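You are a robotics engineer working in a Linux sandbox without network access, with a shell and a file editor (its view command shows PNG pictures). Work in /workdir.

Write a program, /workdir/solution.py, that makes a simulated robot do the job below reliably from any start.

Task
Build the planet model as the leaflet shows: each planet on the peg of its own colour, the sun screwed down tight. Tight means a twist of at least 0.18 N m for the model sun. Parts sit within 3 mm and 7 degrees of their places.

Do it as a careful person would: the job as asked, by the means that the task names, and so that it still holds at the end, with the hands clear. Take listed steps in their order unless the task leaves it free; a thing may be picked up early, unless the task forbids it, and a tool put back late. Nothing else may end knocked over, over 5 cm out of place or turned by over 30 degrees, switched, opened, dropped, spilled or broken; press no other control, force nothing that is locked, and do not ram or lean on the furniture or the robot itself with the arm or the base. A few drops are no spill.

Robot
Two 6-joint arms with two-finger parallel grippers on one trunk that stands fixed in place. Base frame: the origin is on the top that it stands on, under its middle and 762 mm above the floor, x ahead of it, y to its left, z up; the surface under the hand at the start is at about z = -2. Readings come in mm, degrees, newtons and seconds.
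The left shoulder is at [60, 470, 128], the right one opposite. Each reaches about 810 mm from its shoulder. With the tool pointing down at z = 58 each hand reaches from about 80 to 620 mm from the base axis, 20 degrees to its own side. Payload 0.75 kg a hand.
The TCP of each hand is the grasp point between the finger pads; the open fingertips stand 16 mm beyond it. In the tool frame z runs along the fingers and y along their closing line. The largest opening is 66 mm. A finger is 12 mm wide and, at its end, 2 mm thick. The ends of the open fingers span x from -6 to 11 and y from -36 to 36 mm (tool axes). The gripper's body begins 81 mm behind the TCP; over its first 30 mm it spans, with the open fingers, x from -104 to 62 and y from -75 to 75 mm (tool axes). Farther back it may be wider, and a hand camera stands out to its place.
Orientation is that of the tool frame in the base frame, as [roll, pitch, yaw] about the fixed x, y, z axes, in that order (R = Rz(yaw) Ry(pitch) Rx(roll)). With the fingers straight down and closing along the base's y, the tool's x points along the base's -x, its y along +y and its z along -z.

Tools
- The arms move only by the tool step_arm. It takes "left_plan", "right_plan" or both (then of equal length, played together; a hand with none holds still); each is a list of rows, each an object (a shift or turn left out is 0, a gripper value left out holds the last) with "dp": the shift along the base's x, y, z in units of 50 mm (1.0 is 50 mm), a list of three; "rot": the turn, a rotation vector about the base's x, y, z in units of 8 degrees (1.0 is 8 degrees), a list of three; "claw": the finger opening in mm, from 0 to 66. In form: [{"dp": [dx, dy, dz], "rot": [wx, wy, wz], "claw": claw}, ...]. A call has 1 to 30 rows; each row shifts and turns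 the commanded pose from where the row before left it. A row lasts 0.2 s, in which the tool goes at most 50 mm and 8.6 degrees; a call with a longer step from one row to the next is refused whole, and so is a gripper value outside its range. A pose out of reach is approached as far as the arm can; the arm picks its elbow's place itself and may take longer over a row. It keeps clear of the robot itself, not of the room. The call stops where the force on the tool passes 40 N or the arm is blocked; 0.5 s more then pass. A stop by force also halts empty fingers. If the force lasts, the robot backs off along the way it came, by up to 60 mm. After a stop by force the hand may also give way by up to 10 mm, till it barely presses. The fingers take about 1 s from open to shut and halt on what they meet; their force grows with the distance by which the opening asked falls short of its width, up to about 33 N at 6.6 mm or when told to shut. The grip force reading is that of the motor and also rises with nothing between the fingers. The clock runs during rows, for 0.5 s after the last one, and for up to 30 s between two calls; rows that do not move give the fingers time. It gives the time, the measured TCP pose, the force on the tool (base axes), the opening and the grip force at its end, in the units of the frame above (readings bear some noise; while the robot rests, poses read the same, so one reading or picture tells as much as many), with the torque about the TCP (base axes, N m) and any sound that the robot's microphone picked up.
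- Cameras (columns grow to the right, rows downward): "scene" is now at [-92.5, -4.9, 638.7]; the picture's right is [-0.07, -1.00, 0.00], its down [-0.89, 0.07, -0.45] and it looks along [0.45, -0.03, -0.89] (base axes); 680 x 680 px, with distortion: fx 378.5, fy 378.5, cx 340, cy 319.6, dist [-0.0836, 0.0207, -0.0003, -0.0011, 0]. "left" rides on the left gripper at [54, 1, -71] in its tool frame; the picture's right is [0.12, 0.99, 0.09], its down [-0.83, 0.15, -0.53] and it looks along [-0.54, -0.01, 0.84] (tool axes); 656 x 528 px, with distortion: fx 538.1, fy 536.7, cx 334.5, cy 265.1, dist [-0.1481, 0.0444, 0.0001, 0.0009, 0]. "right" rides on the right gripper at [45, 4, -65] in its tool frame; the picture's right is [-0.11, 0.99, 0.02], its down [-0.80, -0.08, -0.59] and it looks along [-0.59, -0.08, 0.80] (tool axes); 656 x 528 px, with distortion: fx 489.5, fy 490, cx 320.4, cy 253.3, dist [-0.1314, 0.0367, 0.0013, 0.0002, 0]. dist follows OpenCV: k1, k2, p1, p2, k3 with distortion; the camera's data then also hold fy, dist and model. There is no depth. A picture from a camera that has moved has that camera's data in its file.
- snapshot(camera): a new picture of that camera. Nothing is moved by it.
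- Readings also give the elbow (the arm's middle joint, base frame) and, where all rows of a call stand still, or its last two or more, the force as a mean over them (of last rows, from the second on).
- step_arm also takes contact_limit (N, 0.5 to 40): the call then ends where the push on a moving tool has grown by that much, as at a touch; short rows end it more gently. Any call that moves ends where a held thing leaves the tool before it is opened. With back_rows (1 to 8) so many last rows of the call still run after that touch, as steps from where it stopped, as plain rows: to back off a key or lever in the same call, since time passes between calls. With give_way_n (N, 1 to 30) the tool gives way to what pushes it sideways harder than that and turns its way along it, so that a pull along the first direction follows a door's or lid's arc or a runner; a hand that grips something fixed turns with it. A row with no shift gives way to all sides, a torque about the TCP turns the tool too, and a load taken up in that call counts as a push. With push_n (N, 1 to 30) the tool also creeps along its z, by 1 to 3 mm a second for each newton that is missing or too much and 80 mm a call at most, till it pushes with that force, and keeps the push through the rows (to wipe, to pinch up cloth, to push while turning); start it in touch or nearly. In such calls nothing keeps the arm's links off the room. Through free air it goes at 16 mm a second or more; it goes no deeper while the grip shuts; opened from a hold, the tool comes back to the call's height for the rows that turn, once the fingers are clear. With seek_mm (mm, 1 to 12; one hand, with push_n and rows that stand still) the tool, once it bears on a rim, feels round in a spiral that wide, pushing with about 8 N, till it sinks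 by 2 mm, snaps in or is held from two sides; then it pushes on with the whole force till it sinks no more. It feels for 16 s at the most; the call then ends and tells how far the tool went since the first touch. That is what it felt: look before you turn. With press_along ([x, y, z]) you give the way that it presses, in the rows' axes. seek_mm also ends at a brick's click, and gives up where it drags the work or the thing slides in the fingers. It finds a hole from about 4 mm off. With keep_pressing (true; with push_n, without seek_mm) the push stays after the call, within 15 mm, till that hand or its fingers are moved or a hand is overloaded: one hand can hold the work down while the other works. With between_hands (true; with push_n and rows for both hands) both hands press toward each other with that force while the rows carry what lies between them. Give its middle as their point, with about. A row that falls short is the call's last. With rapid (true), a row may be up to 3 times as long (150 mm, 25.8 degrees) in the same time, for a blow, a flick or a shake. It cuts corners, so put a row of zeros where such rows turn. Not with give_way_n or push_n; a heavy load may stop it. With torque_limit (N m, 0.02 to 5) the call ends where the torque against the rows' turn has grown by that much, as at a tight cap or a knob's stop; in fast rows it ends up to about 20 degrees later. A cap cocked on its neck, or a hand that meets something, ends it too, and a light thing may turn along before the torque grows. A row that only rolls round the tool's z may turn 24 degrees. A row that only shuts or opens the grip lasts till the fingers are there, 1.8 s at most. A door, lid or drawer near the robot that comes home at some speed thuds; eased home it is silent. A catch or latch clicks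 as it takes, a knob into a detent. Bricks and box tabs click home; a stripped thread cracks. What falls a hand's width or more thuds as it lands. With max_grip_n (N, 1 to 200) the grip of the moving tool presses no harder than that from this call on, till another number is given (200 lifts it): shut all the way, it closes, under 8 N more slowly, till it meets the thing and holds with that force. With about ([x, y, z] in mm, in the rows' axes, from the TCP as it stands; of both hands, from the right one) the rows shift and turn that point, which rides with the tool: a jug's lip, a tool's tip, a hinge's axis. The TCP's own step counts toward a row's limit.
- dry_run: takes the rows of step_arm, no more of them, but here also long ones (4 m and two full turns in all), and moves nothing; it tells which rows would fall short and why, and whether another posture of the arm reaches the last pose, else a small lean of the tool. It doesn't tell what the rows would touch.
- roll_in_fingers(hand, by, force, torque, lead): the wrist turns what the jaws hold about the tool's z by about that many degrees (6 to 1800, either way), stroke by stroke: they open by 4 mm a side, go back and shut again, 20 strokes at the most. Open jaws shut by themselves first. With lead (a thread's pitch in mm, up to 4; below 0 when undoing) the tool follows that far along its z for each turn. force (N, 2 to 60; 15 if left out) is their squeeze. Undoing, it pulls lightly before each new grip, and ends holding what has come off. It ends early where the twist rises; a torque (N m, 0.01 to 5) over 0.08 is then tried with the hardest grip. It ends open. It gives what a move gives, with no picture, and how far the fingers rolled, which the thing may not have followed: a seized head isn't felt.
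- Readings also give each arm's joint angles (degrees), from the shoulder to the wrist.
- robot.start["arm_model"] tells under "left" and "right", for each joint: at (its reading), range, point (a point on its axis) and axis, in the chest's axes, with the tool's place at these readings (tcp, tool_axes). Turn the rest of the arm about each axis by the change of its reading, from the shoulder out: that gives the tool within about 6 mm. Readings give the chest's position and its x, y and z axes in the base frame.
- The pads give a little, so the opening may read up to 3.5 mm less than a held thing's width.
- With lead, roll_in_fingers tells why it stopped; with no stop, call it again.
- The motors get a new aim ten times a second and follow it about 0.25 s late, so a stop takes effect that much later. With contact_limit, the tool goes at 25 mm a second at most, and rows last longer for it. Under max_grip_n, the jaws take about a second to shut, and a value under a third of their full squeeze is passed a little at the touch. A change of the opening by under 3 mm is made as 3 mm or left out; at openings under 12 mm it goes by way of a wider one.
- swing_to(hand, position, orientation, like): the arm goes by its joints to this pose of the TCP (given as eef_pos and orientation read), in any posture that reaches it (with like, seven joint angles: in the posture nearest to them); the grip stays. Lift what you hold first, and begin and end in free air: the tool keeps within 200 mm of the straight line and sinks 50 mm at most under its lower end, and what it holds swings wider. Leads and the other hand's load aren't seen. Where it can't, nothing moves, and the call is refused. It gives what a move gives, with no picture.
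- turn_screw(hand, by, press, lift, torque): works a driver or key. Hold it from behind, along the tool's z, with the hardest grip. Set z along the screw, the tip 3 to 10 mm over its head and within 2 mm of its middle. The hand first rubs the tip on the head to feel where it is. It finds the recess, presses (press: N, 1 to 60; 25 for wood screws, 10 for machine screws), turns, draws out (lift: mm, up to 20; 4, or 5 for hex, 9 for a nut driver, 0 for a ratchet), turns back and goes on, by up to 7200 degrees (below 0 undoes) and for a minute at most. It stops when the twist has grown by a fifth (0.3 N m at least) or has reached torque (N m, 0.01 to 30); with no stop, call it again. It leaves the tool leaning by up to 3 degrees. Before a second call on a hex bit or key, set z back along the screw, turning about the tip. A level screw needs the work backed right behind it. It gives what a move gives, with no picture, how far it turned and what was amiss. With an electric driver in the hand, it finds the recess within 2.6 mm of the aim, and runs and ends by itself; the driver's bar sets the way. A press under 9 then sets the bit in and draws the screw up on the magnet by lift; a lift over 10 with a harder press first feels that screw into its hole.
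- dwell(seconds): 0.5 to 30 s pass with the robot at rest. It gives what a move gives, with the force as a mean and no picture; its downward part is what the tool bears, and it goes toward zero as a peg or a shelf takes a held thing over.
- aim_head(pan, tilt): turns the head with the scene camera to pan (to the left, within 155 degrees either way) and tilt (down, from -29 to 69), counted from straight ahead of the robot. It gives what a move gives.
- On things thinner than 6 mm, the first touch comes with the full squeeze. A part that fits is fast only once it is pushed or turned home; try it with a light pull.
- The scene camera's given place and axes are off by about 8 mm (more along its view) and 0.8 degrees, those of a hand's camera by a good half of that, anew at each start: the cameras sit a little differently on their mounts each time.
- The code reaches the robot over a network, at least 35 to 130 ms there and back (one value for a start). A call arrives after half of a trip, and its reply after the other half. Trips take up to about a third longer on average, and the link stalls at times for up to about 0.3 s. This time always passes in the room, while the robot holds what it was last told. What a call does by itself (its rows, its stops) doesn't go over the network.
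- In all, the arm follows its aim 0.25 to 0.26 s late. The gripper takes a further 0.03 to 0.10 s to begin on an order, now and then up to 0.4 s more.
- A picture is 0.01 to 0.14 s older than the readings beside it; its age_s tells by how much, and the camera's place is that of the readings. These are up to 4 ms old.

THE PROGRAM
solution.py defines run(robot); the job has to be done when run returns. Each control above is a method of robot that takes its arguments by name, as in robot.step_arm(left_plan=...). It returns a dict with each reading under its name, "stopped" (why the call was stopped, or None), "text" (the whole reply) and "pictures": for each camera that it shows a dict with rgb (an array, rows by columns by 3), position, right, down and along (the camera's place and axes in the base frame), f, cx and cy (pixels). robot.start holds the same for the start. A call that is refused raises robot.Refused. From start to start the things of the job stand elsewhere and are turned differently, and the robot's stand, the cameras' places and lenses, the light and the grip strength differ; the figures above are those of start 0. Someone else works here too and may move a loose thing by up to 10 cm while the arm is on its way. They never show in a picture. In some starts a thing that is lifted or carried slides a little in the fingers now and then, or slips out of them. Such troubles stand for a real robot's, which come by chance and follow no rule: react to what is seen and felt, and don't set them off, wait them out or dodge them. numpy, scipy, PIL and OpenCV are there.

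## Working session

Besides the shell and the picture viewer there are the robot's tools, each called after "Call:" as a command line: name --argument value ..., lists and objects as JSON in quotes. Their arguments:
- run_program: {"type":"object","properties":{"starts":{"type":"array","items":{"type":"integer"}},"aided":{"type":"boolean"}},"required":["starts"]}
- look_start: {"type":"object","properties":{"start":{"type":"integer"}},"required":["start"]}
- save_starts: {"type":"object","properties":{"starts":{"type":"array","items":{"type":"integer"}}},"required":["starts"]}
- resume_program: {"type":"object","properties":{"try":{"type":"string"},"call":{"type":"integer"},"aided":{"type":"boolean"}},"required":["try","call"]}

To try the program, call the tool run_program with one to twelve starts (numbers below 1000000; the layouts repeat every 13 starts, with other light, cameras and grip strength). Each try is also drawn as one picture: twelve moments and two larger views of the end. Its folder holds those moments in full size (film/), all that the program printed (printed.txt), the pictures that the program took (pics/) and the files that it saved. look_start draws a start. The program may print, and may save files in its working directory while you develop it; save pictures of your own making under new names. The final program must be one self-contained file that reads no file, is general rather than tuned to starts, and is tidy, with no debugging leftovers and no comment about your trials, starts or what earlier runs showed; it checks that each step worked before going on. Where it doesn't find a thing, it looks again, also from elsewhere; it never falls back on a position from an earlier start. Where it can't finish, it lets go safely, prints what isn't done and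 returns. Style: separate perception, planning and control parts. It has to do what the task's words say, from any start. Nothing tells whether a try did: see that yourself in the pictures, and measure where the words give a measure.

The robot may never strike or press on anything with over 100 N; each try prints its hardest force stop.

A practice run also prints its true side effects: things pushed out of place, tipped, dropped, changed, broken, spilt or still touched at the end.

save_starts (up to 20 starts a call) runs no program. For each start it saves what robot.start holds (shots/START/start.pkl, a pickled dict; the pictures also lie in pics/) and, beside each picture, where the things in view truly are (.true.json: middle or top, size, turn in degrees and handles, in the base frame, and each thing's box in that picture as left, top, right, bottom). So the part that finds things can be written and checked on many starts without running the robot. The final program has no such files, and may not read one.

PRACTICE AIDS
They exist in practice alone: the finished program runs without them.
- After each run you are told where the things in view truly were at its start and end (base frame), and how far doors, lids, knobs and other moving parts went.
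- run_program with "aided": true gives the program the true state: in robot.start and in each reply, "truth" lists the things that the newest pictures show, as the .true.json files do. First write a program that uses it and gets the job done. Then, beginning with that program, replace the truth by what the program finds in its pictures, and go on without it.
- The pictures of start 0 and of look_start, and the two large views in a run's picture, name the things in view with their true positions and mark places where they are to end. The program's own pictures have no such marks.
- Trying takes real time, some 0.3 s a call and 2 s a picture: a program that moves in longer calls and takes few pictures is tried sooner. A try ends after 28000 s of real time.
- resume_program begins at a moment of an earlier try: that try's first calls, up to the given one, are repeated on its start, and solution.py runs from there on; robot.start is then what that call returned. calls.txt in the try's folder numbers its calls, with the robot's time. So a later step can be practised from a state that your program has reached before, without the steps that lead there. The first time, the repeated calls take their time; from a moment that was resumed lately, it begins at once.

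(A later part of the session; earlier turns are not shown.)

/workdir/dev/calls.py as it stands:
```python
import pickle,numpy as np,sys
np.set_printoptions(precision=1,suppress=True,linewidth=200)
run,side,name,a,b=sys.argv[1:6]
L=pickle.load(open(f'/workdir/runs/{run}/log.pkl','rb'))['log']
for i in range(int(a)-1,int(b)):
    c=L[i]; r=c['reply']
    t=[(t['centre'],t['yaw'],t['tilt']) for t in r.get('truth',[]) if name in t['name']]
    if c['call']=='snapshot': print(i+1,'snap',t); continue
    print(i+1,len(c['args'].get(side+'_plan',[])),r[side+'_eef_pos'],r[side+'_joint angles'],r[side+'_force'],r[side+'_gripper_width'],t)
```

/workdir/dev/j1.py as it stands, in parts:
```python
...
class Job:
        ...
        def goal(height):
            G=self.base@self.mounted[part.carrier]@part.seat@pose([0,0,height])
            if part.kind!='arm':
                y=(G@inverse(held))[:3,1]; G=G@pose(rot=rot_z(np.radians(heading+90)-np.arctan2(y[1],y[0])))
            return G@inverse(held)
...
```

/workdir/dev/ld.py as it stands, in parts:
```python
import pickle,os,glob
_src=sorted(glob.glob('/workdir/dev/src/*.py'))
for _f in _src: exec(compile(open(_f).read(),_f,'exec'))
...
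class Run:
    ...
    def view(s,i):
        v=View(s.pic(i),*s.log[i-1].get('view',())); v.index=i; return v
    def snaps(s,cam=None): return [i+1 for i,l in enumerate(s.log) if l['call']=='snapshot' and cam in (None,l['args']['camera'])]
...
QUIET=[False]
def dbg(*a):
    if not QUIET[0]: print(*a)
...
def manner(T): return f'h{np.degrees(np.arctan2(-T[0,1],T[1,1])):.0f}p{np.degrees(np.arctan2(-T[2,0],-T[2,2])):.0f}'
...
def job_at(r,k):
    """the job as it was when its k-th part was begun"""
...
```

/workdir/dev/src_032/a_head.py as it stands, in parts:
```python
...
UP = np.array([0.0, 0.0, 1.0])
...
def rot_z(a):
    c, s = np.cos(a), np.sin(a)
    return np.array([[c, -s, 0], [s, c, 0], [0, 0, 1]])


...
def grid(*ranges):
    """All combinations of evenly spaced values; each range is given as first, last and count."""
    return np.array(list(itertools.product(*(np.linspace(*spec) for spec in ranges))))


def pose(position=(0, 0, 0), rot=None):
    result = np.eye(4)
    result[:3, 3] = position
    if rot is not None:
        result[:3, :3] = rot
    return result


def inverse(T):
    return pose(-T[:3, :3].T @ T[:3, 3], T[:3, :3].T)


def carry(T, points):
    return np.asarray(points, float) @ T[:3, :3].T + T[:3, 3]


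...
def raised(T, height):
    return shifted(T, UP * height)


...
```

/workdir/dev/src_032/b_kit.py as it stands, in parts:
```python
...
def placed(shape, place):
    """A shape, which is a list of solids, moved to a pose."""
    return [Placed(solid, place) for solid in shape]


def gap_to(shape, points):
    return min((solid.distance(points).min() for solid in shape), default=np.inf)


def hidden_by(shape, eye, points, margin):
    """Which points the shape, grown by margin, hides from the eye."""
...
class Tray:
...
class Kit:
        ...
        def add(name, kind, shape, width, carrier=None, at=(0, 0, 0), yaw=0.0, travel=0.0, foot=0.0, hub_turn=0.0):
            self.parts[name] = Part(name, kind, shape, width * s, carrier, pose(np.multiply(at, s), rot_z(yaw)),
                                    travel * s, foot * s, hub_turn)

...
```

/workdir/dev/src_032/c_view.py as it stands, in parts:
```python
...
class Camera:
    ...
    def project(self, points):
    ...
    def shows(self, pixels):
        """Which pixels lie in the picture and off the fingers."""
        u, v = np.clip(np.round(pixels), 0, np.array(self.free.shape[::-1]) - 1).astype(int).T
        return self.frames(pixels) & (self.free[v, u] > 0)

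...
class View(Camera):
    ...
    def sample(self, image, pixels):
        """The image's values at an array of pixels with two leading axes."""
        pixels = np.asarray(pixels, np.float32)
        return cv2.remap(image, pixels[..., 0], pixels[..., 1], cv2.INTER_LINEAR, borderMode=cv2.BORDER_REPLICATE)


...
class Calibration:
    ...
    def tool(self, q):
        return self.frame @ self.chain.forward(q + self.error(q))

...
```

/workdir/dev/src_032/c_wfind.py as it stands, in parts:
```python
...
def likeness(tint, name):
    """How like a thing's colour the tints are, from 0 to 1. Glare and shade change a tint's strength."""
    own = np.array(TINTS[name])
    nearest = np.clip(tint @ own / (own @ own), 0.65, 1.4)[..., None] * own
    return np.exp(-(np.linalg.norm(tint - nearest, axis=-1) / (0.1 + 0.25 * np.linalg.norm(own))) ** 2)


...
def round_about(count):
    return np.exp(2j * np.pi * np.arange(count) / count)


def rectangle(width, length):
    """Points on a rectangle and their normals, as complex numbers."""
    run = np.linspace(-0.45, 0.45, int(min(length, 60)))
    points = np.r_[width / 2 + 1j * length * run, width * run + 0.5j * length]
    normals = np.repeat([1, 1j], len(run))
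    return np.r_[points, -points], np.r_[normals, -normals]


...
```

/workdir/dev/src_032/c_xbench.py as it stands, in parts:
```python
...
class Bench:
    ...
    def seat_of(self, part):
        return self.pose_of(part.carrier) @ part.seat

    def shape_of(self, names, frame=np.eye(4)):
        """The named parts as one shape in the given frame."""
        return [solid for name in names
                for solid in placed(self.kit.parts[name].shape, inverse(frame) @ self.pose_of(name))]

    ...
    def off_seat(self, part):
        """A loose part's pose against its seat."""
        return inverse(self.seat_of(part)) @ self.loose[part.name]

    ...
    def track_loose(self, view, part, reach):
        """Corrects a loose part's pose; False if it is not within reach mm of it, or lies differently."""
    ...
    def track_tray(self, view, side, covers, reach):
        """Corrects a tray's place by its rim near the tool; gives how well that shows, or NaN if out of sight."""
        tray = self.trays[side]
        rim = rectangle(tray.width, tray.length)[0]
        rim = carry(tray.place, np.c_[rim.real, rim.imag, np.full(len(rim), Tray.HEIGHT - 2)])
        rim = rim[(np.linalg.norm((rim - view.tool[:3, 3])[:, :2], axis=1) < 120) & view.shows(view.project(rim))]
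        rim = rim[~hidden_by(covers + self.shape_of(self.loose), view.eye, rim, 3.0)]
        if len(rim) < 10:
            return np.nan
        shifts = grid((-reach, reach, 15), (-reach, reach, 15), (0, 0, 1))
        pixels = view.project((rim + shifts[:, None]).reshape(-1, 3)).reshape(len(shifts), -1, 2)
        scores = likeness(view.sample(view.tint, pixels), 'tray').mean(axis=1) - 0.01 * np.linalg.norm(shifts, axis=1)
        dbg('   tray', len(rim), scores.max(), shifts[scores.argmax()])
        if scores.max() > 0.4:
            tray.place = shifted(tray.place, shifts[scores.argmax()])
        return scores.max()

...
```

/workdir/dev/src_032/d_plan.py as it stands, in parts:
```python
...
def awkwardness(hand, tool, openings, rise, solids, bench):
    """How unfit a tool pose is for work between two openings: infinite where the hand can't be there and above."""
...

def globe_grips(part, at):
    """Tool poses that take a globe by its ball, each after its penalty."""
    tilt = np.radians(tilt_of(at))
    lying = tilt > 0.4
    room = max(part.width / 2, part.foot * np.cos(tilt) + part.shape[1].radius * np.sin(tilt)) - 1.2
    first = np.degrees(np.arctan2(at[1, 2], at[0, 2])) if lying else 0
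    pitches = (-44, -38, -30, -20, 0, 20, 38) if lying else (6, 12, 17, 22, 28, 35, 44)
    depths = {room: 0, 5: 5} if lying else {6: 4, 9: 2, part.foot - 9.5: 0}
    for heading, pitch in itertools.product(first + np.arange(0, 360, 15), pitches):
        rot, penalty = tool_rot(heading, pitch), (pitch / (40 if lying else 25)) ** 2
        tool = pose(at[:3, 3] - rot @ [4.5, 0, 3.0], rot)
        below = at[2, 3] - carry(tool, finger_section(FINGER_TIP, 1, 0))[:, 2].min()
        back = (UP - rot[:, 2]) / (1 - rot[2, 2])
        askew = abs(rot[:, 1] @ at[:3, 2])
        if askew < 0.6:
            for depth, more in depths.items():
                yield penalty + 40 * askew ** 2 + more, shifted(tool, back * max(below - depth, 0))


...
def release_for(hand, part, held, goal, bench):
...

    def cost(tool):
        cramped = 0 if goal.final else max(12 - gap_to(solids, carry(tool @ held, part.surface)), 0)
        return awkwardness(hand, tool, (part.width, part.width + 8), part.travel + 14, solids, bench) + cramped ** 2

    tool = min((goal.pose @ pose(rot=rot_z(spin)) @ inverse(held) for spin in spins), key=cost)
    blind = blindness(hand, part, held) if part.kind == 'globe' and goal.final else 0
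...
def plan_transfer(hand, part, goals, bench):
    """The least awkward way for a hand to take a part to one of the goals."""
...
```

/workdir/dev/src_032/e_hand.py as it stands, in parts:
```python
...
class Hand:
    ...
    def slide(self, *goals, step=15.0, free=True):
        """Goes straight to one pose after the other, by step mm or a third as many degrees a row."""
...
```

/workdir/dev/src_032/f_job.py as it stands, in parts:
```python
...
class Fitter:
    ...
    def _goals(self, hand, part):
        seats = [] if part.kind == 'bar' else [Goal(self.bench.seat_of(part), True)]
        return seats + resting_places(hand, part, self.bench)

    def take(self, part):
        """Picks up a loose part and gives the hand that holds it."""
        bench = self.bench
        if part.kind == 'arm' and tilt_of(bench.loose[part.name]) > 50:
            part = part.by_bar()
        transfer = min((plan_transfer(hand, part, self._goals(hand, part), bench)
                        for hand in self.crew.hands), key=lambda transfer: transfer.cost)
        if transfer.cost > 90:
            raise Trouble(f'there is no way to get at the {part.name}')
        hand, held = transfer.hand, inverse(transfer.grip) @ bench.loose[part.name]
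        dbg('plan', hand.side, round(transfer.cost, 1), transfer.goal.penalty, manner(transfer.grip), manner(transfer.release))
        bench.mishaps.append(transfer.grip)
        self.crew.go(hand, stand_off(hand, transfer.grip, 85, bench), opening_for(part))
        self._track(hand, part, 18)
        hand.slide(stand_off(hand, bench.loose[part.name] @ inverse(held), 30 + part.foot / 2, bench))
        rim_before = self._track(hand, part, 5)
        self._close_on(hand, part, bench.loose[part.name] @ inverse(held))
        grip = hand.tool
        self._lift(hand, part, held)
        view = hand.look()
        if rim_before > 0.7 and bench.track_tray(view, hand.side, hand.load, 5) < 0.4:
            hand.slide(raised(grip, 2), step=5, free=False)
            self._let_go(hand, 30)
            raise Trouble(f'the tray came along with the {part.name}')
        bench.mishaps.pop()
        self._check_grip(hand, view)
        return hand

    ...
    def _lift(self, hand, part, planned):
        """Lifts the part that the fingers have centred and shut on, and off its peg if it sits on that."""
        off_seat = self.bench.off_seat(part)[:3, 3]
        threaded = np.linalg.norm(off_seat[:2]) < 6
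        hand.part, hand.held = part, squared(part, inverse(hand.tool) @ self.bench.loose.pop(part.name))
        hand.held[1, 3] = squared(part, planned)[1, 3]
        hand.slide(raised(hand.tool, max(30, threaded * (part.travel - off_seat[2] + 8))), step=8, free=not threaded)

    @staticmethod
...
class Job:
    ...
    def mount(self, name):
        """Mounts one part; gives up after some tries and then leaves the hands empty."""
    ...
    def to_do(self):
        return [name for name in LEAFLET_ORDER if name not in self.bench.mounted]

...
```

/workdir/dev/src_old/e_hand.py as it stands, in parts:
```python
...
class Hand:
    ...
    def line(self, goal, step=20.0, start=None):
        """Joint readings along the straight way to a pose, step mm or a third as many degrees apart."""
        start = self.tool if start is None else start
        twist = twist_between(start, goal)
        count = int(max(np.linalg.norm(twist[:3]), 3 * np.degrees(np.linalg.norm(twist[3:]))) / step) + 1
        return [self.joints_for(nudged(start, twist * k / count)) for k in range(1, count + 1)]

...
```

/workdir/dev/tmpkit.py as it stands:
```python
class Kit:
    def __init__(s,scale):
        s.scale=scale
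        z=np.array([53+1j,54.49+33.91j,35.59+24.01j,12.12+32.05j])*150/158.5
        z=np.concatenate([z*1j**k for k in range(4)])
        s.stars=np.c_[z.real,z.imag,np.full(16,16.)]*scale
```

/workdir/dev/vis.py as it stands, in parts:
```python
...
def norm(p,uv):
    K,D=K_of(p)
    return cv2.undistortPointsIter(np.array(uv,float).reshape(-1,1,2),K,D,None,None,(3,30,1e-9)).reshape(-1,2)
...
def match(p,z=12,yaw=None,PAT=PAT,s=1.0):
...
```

```bash
cd /workdir; cat > /tmp/t3.py <<'E'
exec(open('/workdir/dev/ld.py').read())
import re
QUIET[0]=True
def scores(tray,view,covers,reach=5):
    rim = rectangle(tray.width, tray.length)[0]
    rim = carry(tray.place, np.c_[rim.real, rim.imag, np.full(len(rim), Tray.HEIGHT - 2)])
    rim = rim[(np.linalg.norm((rim - view.tool[:3, 3])[:, :2], axis=1) < 120)]
    out=[]
    for z in (0,12,18,24):
        P=rim+z*UP; P=P[view.shows(view.project(P))]; P=P[~hidden_by(covers,view.eye,P,3.0)]
        if len(P)<10: out.append(np.nan); continue
        shifts = grid((-reach, reach, 15), (-reach, reach, 15), (0, 0, 1))
        pixels = view.project((P + shifts[:, None]).reshape(-1, 3)).reshape(len(shifts), -1, 2)
        out.append((likeness(view.sample(view.tint, pixels), 'tray').mean(axis=1) - 0.01 * np.linalg.norm(shifts, axis=1)).max())
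    return np.array(out)
n=0
for f in sorted(glob.glob('/workdir/runs/0[23][12]_*/dbg.txt')):
    run=f.split('/')[-2]; r=Run(run); k=-1; seen=set()
    for l in open(f):
        m=re.match(r'\[(\d+)\] ===== (\w+)',l)
        if m: part=m[2]; k+=1
        if k>=0 and 'gripped' in l and k not in seen:
            seen.add(k)
            i=int(re.match(r'\[(\d+)',l)[1])
            s=next((q for q in r.snaps() if q>i),None); pre=[q for q in r.snaps() if q<i][-2:]
            side=r.log[s-1]['args']['camera']
            if s!=i+2: continue
            j=job_at(r,k); b=j.bench
            if part not in b.loose: continue
            P=b.kit.parts[part]
            for q,reach in zip(pre,(18,5)):
                v=r.view(q); b.track_loose(v,P,reach); before=b.track_tray(v,side,[],reach)
            v=r.view(s); load=placed(P.shape,raised(b.loose.pop(part),30))
            sc=scores(b.trays[side],v,load+b.shape_of(b.loose)); n+=1
            if not(sc[0]>0.88) or np.nanmax(sc[1:])>sc[0]+0.03: print(run,part,s,round(before,2),sc,flush=True)
print(n)
E
python /tmp/t3.py
```

```text
021_start52 white 74 1.0 [nan nan 0.1 nan]
021_start52 pink 150 nan [ nan 0.45 0.04 0.39]
021_start52 jupiter 485 nan [ nan 0.03 0.01 0.01]
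021_start57 white 70 0.99 [nan nan nan nan]
021_start57 orange 107 nan [nan nan nan nan]
021_start57 jupiter 413 0.96 [ nan 0.01 0.01 0.03]
021_start59 orange 113 nan [nan nan nan nan]
021_start59 jupiter 438 nan [nan nan nan nan]
021_start59 saturn 466 0.97 [nan nan nan nan]
021_start62 white 80 0.98 [nan nan nan nan]
021_start62 orange 126 nan [nan nan nan nan]
021_start62 purple 202 0.92 [ nan  nan  nan 0.67]
021_start62 venus 362 0.93 [nan nan nan nan]
021_start62 earth 405 0.91 [0.88 0.55 0.5  0.48]
021_start62 jupiter 519 nan [ nan  nan 0.18 0.07]
021_start62 ring 653 0.92 [0.18 0.48 0.56  nan]
021_start63 white 70 1.0 [ nan  nan 0.14 0.15]
021_start63 sun 248 0.96 [nan nan nan nan]
021_start63 mercury 381 0.98 [nan nan nan nan]
021_start63 venus 408 1.0 [nan nan nan 0.3]
021_start63 jupiter 493 nan [ nan  nan 0.32 0.65]
021_start64 orange 110 nan [nan nan nan nan]
021_start64 jupiter 441 0.95 [0.85 0.8  0.65 0.66]
022_start61 white 70 0.99 [ nan 0.6  0.22 0.16]
022_start61 orange 108 1.0 [nan nan nan nan]
022_start61 sun 270 0.99 [ nan  nan 0.72 0.61]
022_start61 jupiter 482 nan [nan nan nan nan]
022_start61 saturn 510 1.0 [nan nan nan nan]
022_start68 white 74 1.0 [ nan 0.7  0.09  nan]
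022_start68 orange 111 nan [nan nan nan nan]
022_start68 sun 214 0.98 [nan nan nan nan]
022_start68 jupiter 436 nan [nan nan nan nan]
022_start68 saturn 467 0.99 [nan nan nan nan]
022_start70 orange 105 nan [nan nan nan nan]
022_start70 jupiter 412 1.0 [ nan 0.02 0.04 0.05]
022_start75 white 72 0.99 [nan nan nan nan]
022_start75 orange 109 nan [nan nan nan nan]
022_start75 venus 336 0.98 [ nan 0.06 0.04 0.04]
022_start75 jupiter 424 nan [ nan 0.07 0.01 0.01]
022_start75 ring 579 0.97 [0.55 0.91 0.93 0.96]
022_start76 white 70 0.99 [ nan  nan 0.12  nan]
022_start76 pink 142 nan [ nan  nan 0.86 0.77]
022_start76 venus 374 0.98 [nan nan nan nan]
022_start76 earth 404 0.93 [0.88 0.05 0.04 0.04]
022_start76 jupiter 462 nan [ nan  nan  nan 0.57]
031_start1003 white 74 0.99 [ nan 0.34  nan 0.11]
031_start1003 orange 113 nan [ nan  nan 0.05 0.19]
031_start1003 sun 214 0.97 [ nan 0.94 0.63 0.64]
031_start1003 jupiter 408 nan [nan nan nan nan]
031_start1004 orange 121 nan [nan nan nan nan]
031_start1004 sun 249 0.98 [0.81 0.8  0.25 0.19]
031_start1004 jupiter 593 0.99 [nan nan nan nan]
031_start1007 white 70 1.0 [nan nan nan nan]
031_start1007 orange 106 nan [nan nan nan nan]
031_start1007 purple 177 0.99 [ nan  nan 0.69 0.57]
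031_start1019 white 80 0.94 [nan nan nan nan]
031_start1019 orange 118 nan [nan nan nan nan]
031_start1019 jupiter 444 nan [ nan 0.02 0.03 0.04]
031_start103 orange 123 nan [nan nan nan nan]
031_start103 pink 160 nan [nan nan nan nan]
031_start103 jupiter 479 nan [nan nan nan nan]
031_start104 white 76 0.99 [nan nan nan nan]
031_start104 orange 107 nan [nan nan nan nan]
031_start104 pink 144 nan [nan nan nan nan]
031_start104 purple 176 0.99 [nan nan nan nan]
031_start104 jupiter 420 nan [ nan 0.07 0.03 0.03]
031_start104 ring 569 0.99 [ nan 0.39 0.61 0.62]
235/tmp/t3.py:35: RuntimeWarning: All-NaN slice encountered
  if not(sc[0]>0.88) or np.nanmax(sc[1:])>sc[0]+0.03: print(run,part,s,round(before,2),sc,flush=True)
```

```bash
cd /workdir; cat dev/ed.py; python - <<'E'
import re
def sub(f,a,b):
    p='/workdir/dev/src/'+f; s=open(p).read(); assert s.count(a)==1,(f,a,s.count(a)); open(p,'w').write(s.replace(a,b))
sub('f_job.py',"if rim_before > 0.7 and bench.track_tray(view, hand.side, hand.load, 5) < 0.4:","if rim_before > 0.7 and bench.track_tray(view, hand.side, hand.load, 5) < 0.68 * rim_before:")
sub('c_xbench.py',"if scores.max() > 0.4:","if scores.max() > 0.6:")
sub('f_job.py',"""        hand.slide(raised(hand.tool, max(30, threaded * (part.travel - off_seat[2] + 8))), step=8, free=not threaded)
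""","""        top = raised(hand.tool, max(30, threaded * (part.travel - off_seat[2] + 8)))
        if part.kind == 'ring' and not threaded:
            self._wring(hand)
        hand.slide(top, step=8, free=not threaded)

    @staticmethod
    def _wring(hand):
        \"\"\"Twists the held ring to and fro under a light pull, since it may sit tight on its boss in the tray.\"\"\"
        ring = raised(hand.tool @ hand.held, 12)
        turns = [ring @ pose(rot=rot_z(angle)) @ inverse(hand.held) for angle in np.radians([0, -12, 12, 0])]
        hand.slide(*filter(hand.reaches, turns), step=8, free=False)
""")
E
grep -n "===== ring" runs/021_start62/dbg.txt runs/022_start75/dbg.txt; dev/mk.sh
```

```text
import os; os.chdir('/workdir/dev/src')
def sub(path, old, new, count=1):
    s=open(path).read()
    assert old in s, (path, old[:60])
    open(path,'w').write(s.replace(old,new,count))
def between(path, a, b, new):
    s=open(path).read(); i=s.index(a); j=s.index(b,i+1) if b else len(s)
    open(path,'w').write(s[:i]+new+s[j:])
runs/021_start62/dbg.txt:692:[642] ===== ring t 1132.0 real 1721 cpu 143
runs/022_start75/dbg.txt:634:[568] ===== ring t 977.4 real 1688 cpu 121
```

Call:
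resume_program --try "022_start75" --call 568 --aided true

```text
start 75: the program ran to its end; ended at 1055 s after 41 calls; force stops 0; side effects: none; picture: runs/037_start75/film.png
truly, at the start (base frame, mm): star base middle [331.0, -76.0, 31.0], turned -117.0 degrees; white orbit arm middle [234.0, 205.0, 17.0], turned 93.0 degrees; orange orbit arm middle [288.0, 227.0, 17.0], turned -81.0 degrees; pink orbit arm middle [353.0, 217.0, 17.0], turned -80.0 degrees; purple orbit arm middle [402.0, 239.0, 17.0], turned 93.0 degrees; planet mercury middle [244.0, -458.0, 11.0], turned -78.0 degrees; planet venus middle [322.0, -415.0, 12.0], turned -150.0 degrees; planet earth middle [318.0, -297.0, 13.0], turned -68.0 degrees; planet mars middle [383.0, -331.0, 12.0], turned 38.0 degrees; planet jupiter middle [329.0, -374.0, 20.0], turned 78.0 degrees; planet saturn middle [257.0, -366.0, 17.0], turned 36.0 degrees; planet uranus middle [223.0, -326.0, 15.0], turned 34.0 degrees; planet neptune middle [387.0, -268.0, 15.0], turned 97.0 degrees; planet ring middle [409.0, 127.0, 11.0], turned -78.0 degrees; model sun middle [387.0, -399.0, 30.0], turned -52.0 degrees; parts tray middle [319.0, 210.0, 2.0], turned -87.0 degrees
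truly, at the end (base frame, mm): star base middle [211.0, -19.0, 31.0], turned -114.0 degrees; white orbit arm middle [209.0, -23.0, 23.0], turned -116.0 degrees; orange orbit arm middle [205.0, -16.0, 35.0], turned 155.0 degrees; pink orbit arm middle [213.0, -24.0, 46.0], turned -71.0 degrees; purple orbit arm middle [216.0, -17.0, 57.0], turned 21.0 degrees; planet mercury middle [176.0, -33.0, 72.0], turned -73.0 degrees; planet venus middle [255.0, -2.0, 74.0], turned -56.0 degrees; planet earth middle [194.0, 31.0, 63.0], turned -110.0 degrees; planet mars middle [232.0, -80.0, 62.0], turned 70.0 degrees; planet jupiter middle [276.0, -49.0, 59.0], turned 127.0 degrees; planet saturn middle [133.0, 18.0, 55.0], turned 150.0 degrees; planet uranus middle [250.0, 61.0, 43.0], turned 63.0 degrees; planet neptune middle [168.0, -108.0, 42.0], turned 160.0 degrees; planet ring middle [133.0, 18.0, 61.0], turned -30.0 degrees; model sun middle [211.0, -19.0, 91.0], turned -157.0 degrees; blunt pencil middle [296.0, 425.0, -4.0], turned 93.0 degrees
truly, parts that move: motif dial turns from 0 (shut) to 70 (open) degrees: 0 at the start, 0 to 0 on the way, 0 at the end
The planet model is built.
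```

```bash
cd /workdir; head -20 runs/037_start75/dbg.txt | cut -c1-150; python dev/calls.py 037_start75 left "ray" 5 12;  python dev/calls.py 037_start75 left "ring" 12 12
```

```text
[0] resumed 568 977.4 977.4 0.6
[1] ===== ring t 977.4 real 1739 cpu 1
[1] plan left 2.2 0.0 h-150p-12 h-102p-12
[4]   fit loose ring [ 0.3 -0.3 -0.2  0.1  0.9 -0. ] 1.0 203
[4]    tray 64 0.96 [0. 0. 0.]
[6]   fit loose ring [-0.1 -0.2 -0.2  0.6 -0.4  0. ] 0.91 220
[6]    tray 54 0.97 [0. 0. 0.]
[8]    bring [-0.53 -0.57  1.11]
[9]    bring [ 0.11 -1.06  0.22]
[10] gripped 49.1 50.87
[13]    tray 39 0.95 [ 0.   -0.71  0.  ]
[13]   fit held ring [-0.1 -0.3 -0.7 -0.2 -2.7  1.3] 0.88 195 1
[13] deliver 0.0 0.0 h-104p-10
[15]   fit held ring [ 0.  -0.  -0.   0.1  0.2 -0.1] 0.92 194 1
[15]   fit model [-1.1 -0.2  0.3 -0.2  0.   0. ] 0.7 628
[15]    model [225.5 -26.4  -7.4] yaw -117.5 tilt [0.  0.2] None
[15]   fit carrier [ 0.1  0.1  0.1 -0.1  0.  -0. ] 0.98 109
[17]   fit held ring [ 0.  -0.  -0.  -0.   0.1 -0. ] 0.94 194 1
[17]   fit model [-0.4  0.   0.   0.2  0.   0.1] 0.66 512
[17]    model [225.1 -26.4  -7.4] yaw -117.3 tilt [ 0.1 -0. ] None
5 5 [409.9, 127.1, 53.8] [48.8, 29.0, 0.0, 83.0, -12.0, 64.8, -97.1] [0.8, -0.7, 1.6] 65.9 [([319.0, 210.0, 2.0], -87.0, 0)]
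6 snap [([319.0, 210.0, 2.0], -87.0, 0)]
7 4 [401.5, 121.3, 32.2] [50.1, 30.6, 0.0, 84.7, -12.6, 62.1, -94.8] [-0.3, -0.3, 0.7] 65.9 [([319.0, 210.0, 2.0], -87.0, 0)]
8 5 [402.0, 121.1, 26.5] [50.1, 31.2, 0.0, 84.8, -12.8, 61.5, -94.5] [-1.0, 0.8, 0.9] 65.9 [([319.0, 210.0, 2.0], -87.0, 0)]
9 4 [401.4, 121.6, 24.4] [50.2, 31.5, 0.0, 84.8, -12.8, 61.6, -94.5] [-2.2, 1.8, 0.7] 65.9 [([319.0, 210.0, 2.0], -87.0, 0)]
10 3 [401.5, 121.4, 24.7] [50.3, 31.7, 0.0, 84.4, -13.1, 62.0, -94.9] [-1.6, 1.0, -0.2] 49.1 [([318.0, 210.0, 2.0], -86.0, 0)]
11 22 [401.1, 119.3, 38.0] [50.6, 30.7, 0.0, 83.3, -13.1, 63.9, -95.0] [2.6, -2.9, -0.9] 49.0 [([317.0, 207.0, 2.0], -85.0, 0)]
12 4 [401.6, 120.3, 57.3] [50.3, 29.2, 0.0, 81.9, -12.6, 66.8, -96.3] [0.3, -0.5, -1.3] 49.0 [([317.0, 207.0, 2.0], -85.0, 0)]
12 4 [401.6, 120.3, 57.3] [50.3, 29.2, 0.0, 81.9, -12.6, 66.8, -96.3] [0.3, -0.5, -1.3] 49.0 [([409.0, 127.0, 43.0], -78.0, 2)]
```

Call:
resume_program --try "021_start62" --call 642 --aided true

```text
start 62: the program ran to its end; ended at 1207 s after 39 calls; force stops 0; side effects: none; picture: runs/038_start62/film.png
truly, at the start (base frame, mm): star base middle [331.0, -76.0, 31.0], turned -117.0 degrees; white orbit arm middle [234.0, 205.0, 17.0], turned 93.0 degrees; orange orbit arm middle [288.0, 227.0, 17.0], turned -81.0 degrees; pink orbit arm middle [353.0, 217.0, 17.0], turned -80.0 degrees; purple orbit arm middle [402.0, 239.0, 17.0], turned 93.0 degrees; planet mercury middle [244.0, -458.0, 11.0], turned -78.0 degrees; planet venus middle [322.0, -415.0, 12.0], turned -150.0 degrees; planet earth middle [318.0, -297.0, 13.0], turned -68.0 degrees; planet mars middle [383.0, -331.0, 12.0], turned 38.0 degrees; planet jupiter middle [329.0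, -374.0, 20.0], turned 78.0 degrees; planet saturn middle [257.0, -366.0, 17.0], turned 36.0 degrees; planet uranus middle [223.0, -326.0, 15.0], turned 34.0 degrees; planet neptune middle [387.0, -268.0, 15.0], turned 97.0 degrees; planet ring middle [409.0, 127.0, 11.0], turned -78.0 degrees; model sun middle [387.0, -399.0, 30.0], turned -52.0 degrees; parts tray middle [319.0, 210.0, 2.0], turned -87.0 degrees
truly, at the end (base frame, mm): star base middle [204.0, -26.0, 31.0], turned -124.0 degrees; white orbit arm middle [202.0, -30.0, 23.0], turned -124.0 degrees; orange orbit arm middle [198.0, -22.0, 35.0], turned 144.0 degrees; pink orbit arm middle [205.0, -32.0, 46.0], turned -81.0 degrees; purple orbit arm middle [209.0, -25.0, 57.0], turned 10.0 degrees; planet mercury middle [167.0, -32.0, 72.0], turned -85.0 degrees; planet venus middle [251.0, -18.0, 74.0], turned 159.0 degrees; planet earth middle [195.0, 26.0, 63.0], turned 51.0 degrees; planet mars middle [215.0, -90.0, 62.0], turned 62.0 degrees; planet jupiter middle [262.0, -68.0, 59.0], turned 116.0 degrees; planet saturn middle [134.0, 25.0, 55.0], turned 149.0 degrees; planet uranus middle [253.0, 48.0, 43.0], turned 75.0 degrees; planet neptune middle [150.0, -108.0, 42.0], turned 168.0 degrees; planet ring middle [134.0, 26.0, 61.0], turned 4.0 degrees; model sun middle [204.0, -26.0, 91.0], turned -106.0 degrees; blunt pencil middle [296.0, 425.0, -4.0], turned 93.0 degrees
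truly, parts that move: motif dial turns from 0 (shut) to 70 (open) degrees: 0 at the start, 0 to 0 on the way, 0 at the end
The planet model is built.
```

```bash
cd /workdir; sed -n 3,14p runs/038_start62/dbg.txt | cut -c1-150; python dev/calls.py 038_start62 left "ray" 9 12; for s in 201 205 211; do echo $s; cat runs/032_start$s/printed.txt; done; cat runs/029_start102/printed.txt; grep -c "swung" runs/*/dbg.txt | grep -v ":0"
```

```text
[1] plan left 2.9 0.0 h-150p-12 h-68p-12
[4]   fit loose ring [ 2.  -0.4 -0.7 -0.4  0.4 -0. ] 1.0 198
[4]    tray 55 0.89 [ 5.14 -2.57  0.  ]
[6]   fit loose ring [-0.4  0.4 -0.3  0.3  0.1 -0. ] 0.97 216
[6]    tray 47 0.97 [0. 0. 0.]
[8]    bring [0.65 0.29 0.17]
[9]    bring [ 0.59 -0.17 -0.3 ]
[10] gripped 49.0 50.79
[13]    tray 32 0.96 [-0.71 -0.71  0.  ]
[13]   fit held ring [-0.2 -0.2 -0.7 -0.  -2.4  1. ] 0.92 189 1
[13] deliver 0.0 0.0 h-69p-9
[15]   fit held ring [ 0.   0.   0.1  0.2 -0.   0.1] 0.94 190 1
9 4 [401.0, 121.0, 24.5] [50.2, 31.6, 0.0, 84.5, -12.6, 61.7, -94.9] [-1.1, 0.4, 1.1] 65.5 [([319.0, 210.0, 2.0], -87.0, 0)]
10 3 [401.5, 120.8, 24.4] [50.2, 31.7, 0.0, 84.5, -12.6, 61.7, -95.4] [-2.0, 4.3, 1.6] 49.0 [([319.0, 209.0, 2.0], -87.0, 0)]
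11 22 [401.7, 120.8, 36.3] [50.2, 30.6, 0.0, 83.8, -12.6, 63.3, -96.1] [2.5, -3.0, -1.0] 49.0 [([319.0, 209.0, 2.0], -86.0, 0)]
12 4 [402.0, 120.9, 55.2] [50.2, 29.2, 0.0, 82.4, -12.4, 66.1, -96.7] [0.4, -1.2, -2.3] 49.0 [([319.0, 209.0, 2.0], -86.0, 0)]
201
The sun is tight at 0.33 N m.
Trying again: the venus has swung between the fingers.
Trying again: the venus is not as it was.
The planet model is built.
205
The sun is tight at 0.39 N m.
Trying again: the venus has swung between the fingers.
Trying again: the venus is not as it was.
Trying again: stopped in row 11 (left hand): the held thing left the tool; the commanded pose is now the measured one.
Trying again: the ring is not as it was.
Trying again: the ring is not as it was.
Trying again: the ring is not as it was.
Trying again: the ring is not as it was.
Trying again: the ring cannot be made out between the fingers.
Trying again: the left hand has met something.
The planet model is built.
211
Trying again: the sun has swung between the fingers.
Trying again: the sun does not go on.
Trying again: the sun does not go on.
The sun is tight at 0.40 N m.
The planet model is built.
The sun is tight at 0.43 N m.
Trying again: the venus has swung between the fingers.
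Trying again: the venus is not as it was.
The planet model is built.
runs/019_start1/dbg.txt:1
runs/019_start3/dbg.txt:1
runs/020_start49/dbg.txt:2
runs/021_start52/dbg.txt:1
runs/022_start70/dbg.txt:1
```

```bash
cd /workdir; cat > dev/strip.py <<'E'
import cv2,sys,glob,numpy as np
run,a,b=sys.argv[1],int(sys.argv[2]),int(sys.argv[3]); ims=[]
for f in sorted(glob.glob(f'/workdir/runs/{run}/pics/*.png'),key=lambda f:int(f.split('/')[-1].split('_')[0])):
    n=int(f.split('/')[-1].split('_')[0])
    if a<=n<=b:
        im=cv2.resize(cv2.imread(f),(200,160),interpolation=cv2.INTER_AREA)[::-1,::-1].copy(); cv2.putText(im,str(n),(3,14),0,0.5,(0,255,255),1); ims.append(im)
while len(ims)%7: ims.append(ims[0]*0)
cv2.imwrite('/tmp/a.png',np.vstack([np.hstack(ims[i:i+7]) for i in range(0,len(ims),7)]))
E
python dev/strip.py 032_start201 345 450
```

```text
(no output)
```

View /tmp/a.png

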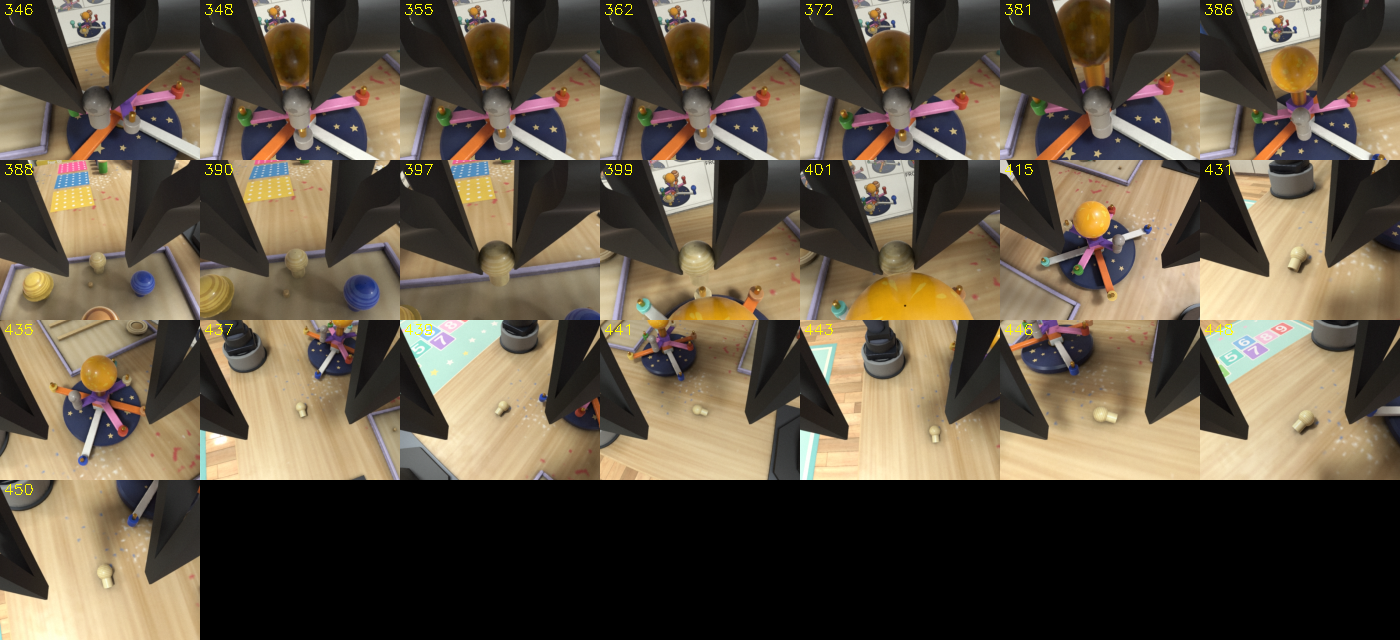

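```bash
cd /workdir; cat > /tmp/t4.py <<'E'
exec(open('/workdir/dev/ld.py').read())
import sys
QUIET[0]=True
def hid(hand,part,tool,b):
    rim=9*round_about(12); model=b.shape_of(n for n in b.mounted if b.kit.parts[n].kind=='globe' and n!=part.carrier)
    out=[]
    for z in (-10,4):
        P=carry(b.seat_of(part),np.c_[rim.real,rim.imag,np.full(12,part.travel-part.foot+z)])
        eye=carry(raised(tool,part.travel+6),hand.calibration.mount[:3,3])
        out.append(hidden_by(model,eye,P,2).mean())
    return np.array(out)
for run in sys.argv[1:]:
    r=Run(run); line=[]
    for k in range(len(r.notes['states'])):
        j=job_at(r,k); b=j.bench; name=j.to_do()[0]
        if name not in ('mercury','venus','earth','mars','jupiter','saturn','uranus','neptune','ring') or name not in b.loose: continue
        part=b.kit.parts[name]
        t=min((plan_transfer(h,part,j.fitter._goals(h,part),b) for h in j.crew.hands),key=lambda t:t.cost)
        line.append(f'{name[:3]} {t.cost:.1f} {manner(t.release)} '+(str(hid(t.hand,part,t.release,b)).replace('[0. 0.]','') if t.goal.final else 'rest'))
    print(run,' | '.join(line),flush=True)
E
(python /tmp/t4.py 031_start1003 031_start1004 031_start1007 031_start1019 031_start103 031_start104 > /tmp/o1 &  python /tmp/t4.py 022_start61 022_start75 022_start76 021_start59 020_start47 019_start4 019_start1 > /tmp/o2; wait); cat /tmp/o1 /tmp/o2
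```

```text
031_start1003 mer 1.1 h8p12  | ven 1.1 h7p6 [0.67 0.42] | ear 1.8 h-67p6  | mar 0.1 h68p6  | jup 0.3 h53p12  | sat 1.9 h83p17  | ura 4.8 h127p17  | nep 0.3 h67p6  | rin 3.8 h-67p30 
031_start1004 mer 2.3 h-2p6  | ven 2.1 h-1p6 [0.42 0.25] | ear 2.0 h-76p6  | mar 1.7 h74p6  | jup 0.5 h73p17  | sat 6.6 h-167p35  | ura 0.8 h88p6  | nep 0.1 h88p6  | rin 2.5 h-32p-12 
031_start1007 mer 1.1 h3p12  | ven 1.0 h2p6 [0.83 0.42] | ear 2.6 h-73p6  | mar 1.4 h62p12  | jup 0.3 h62p12  | sat 0.8 h77p17  | ura 0.1 h75p6  | nep 0.1 h75p6  | rin 1.9 h-74p20 
031_start1019 ven 2.7 h5p6 [0.67 0.33] | ear 1.7 h-71p6  | mar 0.1 h64p6  | jup 0.3 h65p12  | sat 2.0 h80p17  | ura 1.6 h95p6  | nep 0.1 h65p6  | rin 4.3 h-84p20 
031_start103 mer 1.3 h-0p12  | ven 1.1 h-0p6 [0.33 0.  ] | ear 3.3 h-76p6  | mar 0.1 h60p6  | jup 0.6 h60p17  | sat 2.1 h74p22  | ura 3.2 h120p12  | nep 0.9 h75p6  | rin 4.6 h-91p29 
031_start104 mer 1.0 h12p12  | ven 0.5 h12p6 [0.58 0.25] | ear 4.4 h-63p6  | mar 0.8 h72p6  | jup 0.5 h56p12  | sat 1.9 h70p17  | ura 3.4 h30p12  | nep 1.0 h75p6  | rin 4.4 h-80p30 
022_start61 mer 1.7 h-7p12  | ven 0.7 h-5p6 [0.5  0.25] | ear 3.0 h-84p6  | mar 0.1 h67p6  | jup 1.0 h66p12  | sat 1.2 h66p17  | ura 0.3 h65p6  | nep 0.4 h81p6  | rin 5.9 h-115p-22 
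022_start75 mer 3.7 h19p6  | ven 1.1 h19p6 [0.58 0.25] | ear 1.5 h-58p6  | mar 1.4 h77p6  | jup 0.5 h64p12  | sat 1.5 h78p17  | ura 0.7 h107p6  | nep 4.5 h62p22  | rin 2.2 h-102p-12 
022_start76 mer 2.4 h-6p17  | ven 0.7 h-6p6 [0.42 0.08] | ear 1.9 h-81p6  | mar 0.1 h70p6  | jup 0.8 h69p17  | sat 2.3 h54p22  | ura 4.4 h113p17  | nep 0.1 h83p6  | rin 1.7 h-82p20 
021_start59 mer 0.9 h11p12  | ven 0.5 h11p6 [0.42 0.25] | ear 3.4 h-65p6  | mar 0.9 h69p6  | jup 0.6 h69p17  | sat 1.5 h68p17  | ura 2.1 h23p12  | nep 0.1 h67p5  | rin 7.2 h-97p-22 
020_start47 mer 2.3 h3p12  | ven 0.6 h3p7 [0.33 0.08] | ear 6.2 h-73p6  | mar 4.3 h61p22  | jup 0.7 h63p17  | sat 2.3 h64p22  | ura 0.1 h77p6  | nep 0.7 h77p6  | rin 3.7 h-87p30 
019_start4 mer 1.2 h3p12  | ven 2.1 h3p6 [0.42 0.25] | ear 1.8 h-72p6  | mar 0.1 h78p6  | jup 0.6 h62p17  | sat 1.9 h77p17  | ura 2.2 h78p6  | nep 0.2 h77p6  | rin 4.9 h-73p30 
019_start1 mer 17.8 h19p44  | ven 0.7 h4p6 [0.42 0.08] | ear 2.6 h-70p6  | mar 2.2 h82p12  | jup 1.1 h65p17  | sat 2.6 h65p22  | ura 0.9 h80p6  | nep 0.1 h79p6  | rin 2.6 h-71p30 
```

```bash
cd /workdir; python - <<'E'
exec(open('/workdir/dev/ed.py').read())
sub('d_plan.py',"""def globe_grips(part, at):
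""","""def eclipse(hand, part, release, globes, seat):
    \"\"\"The share of the space round a seat's peg that globes hide from the hand's camera on its way to release.\"\"\"
    rim = 9 * round_about(8)
    points = np.vstack([np.c_[rim.real, rim.imag, np.full(8, part.travel - part.foot + z)] for z in (-10, 4)])
    eye = carry(raised(release, part.travel + 6), hand.calibration.mount[:3, 3])
    return hidden_by(globes, eye, carry(seat, points), 2.0).mean()


def globe_grips(part, at):
""")
sub('d_plan.py',"""
    def cost(tool):
        cramped = 0 if goal.final else max(12 - gap_to(solids, carry(tool @ held, part.surface)), 0)
        return awkwardness(hand, tool, (part.width, part.width + 8), part.travel + 14, solids, bench) + cramped ** 2
""","""    sun = bench.shape_of({'sun'} & set(bench.mounted))

    def cost(tool):
        if goal.final:
            penalty = 14 * eclipse(hand, part, tool, sun, goal.pose)
        else:
            penalty = max(12 - gap_to(solids, carry(tool @ held, part.surface)), 0) ** 2
        return awkwardness(hand, tool, (part.width, part.width + 8), part.travel + 14, solids, bench) + penalty
""")
sub('d_plan.py',"""def eclipse(hand, part, release, globes, seat):
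    \"\"\"The share of the space round a seat's peg that globes hide from""","""def eclipse(hand, part, release, sun, seat):
    \"\"\"The share of the space round a seat's peg that the sun hides from""")
sub('d_plan.py',"hidden_by(globes, eye, carry(seat","hidden_by(sun, eye, carry(seat")
E
sed -i "s/name not in ('mercury','venus','earth','mars','jupiter','saturn','uranus','neptune','ring')/name not in ('venus',)/; s/{manner(t.release)} '/{t.hand.side} {manner(t.grip)} {manner(t.release)} gap {gap_to(b.shape_of(b.mounted),carry(t.release,np.vstack([HAND_BODY,finger_points(part.width+8)]))):.1f} {np.degrees(t.hand.joints_for(t.release)).round()}'/" /tmp/t4.py
(python /tmp/t4.py 031_start1003 031_start1004 031_start1007 031_start1019 031_start103 031_start104 > /tmp/o1 &  python /tmp/t4.py 022_start61 022_start75 022_start76 021_start59 020_start47 019_start4 019_start1 > /tmp/o2; wait); cat /tmp/o1 /tmp/o2
```

```text
031_start1003 ven 1.5 right h60p12 h172p12 gap 9.9 [  60.   33.   68.   11.   83. -114.]
031_start1004 ven 2.4 right h15p12 h164p12 gap 9.9 [  66.   22.   86.   11.   75. -100.]
031_start1007 ven 1.5 right h75p6 h-178p6 gap 12.3 [  60.   26.   80.    0.   79. -128.]
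031_start1019 ven 2.8 right h60p12 h170p12 gap 9.6 [  60.   31.   74.   12.   81. -114.]
031_start103 ven 1.2 right h90p6 h180p6 gap 12.1 [  62.   34.   67.    4.   83. -118.]
031_start104 ven 1.9 right h60p6 h-168p6 gap 12.3 [  63.   39.   56.    5.   84. -128.]
022_start61 ven 1.2 right h45p6 h175p6 gap 12.3 [  62.   31.   70.    9.   77. -112.]
022_start75 ven 1.6 right h60p6 h-161p6 gap 12.0 [  64.   35.   66.    8.   84. -134.]
022_start76 ven 1.5 right h30p6 h174p6 gap 12.2 [  61.   25.   83.    3.   74. -114.]
021_start59 ven 1.6 right h45p6 h-169p6 gap 12.4 [  64.   38.   59.    3.   87. -130.]
020_start47 ven 1.3 right h45p6 h-177p5 gap 12.2 [  62.   29.   75.    3.   80. -120.]
019_start4 ven 2.1 right h60p12 h168p12 gap 10.1 [  59.   25.   81.    7.   80. -108.]
019_start1 ven 1.6 right h30p6 h-176p6 gap 12.2 [  62.   28.   76.   -1.   79. -117.]
```

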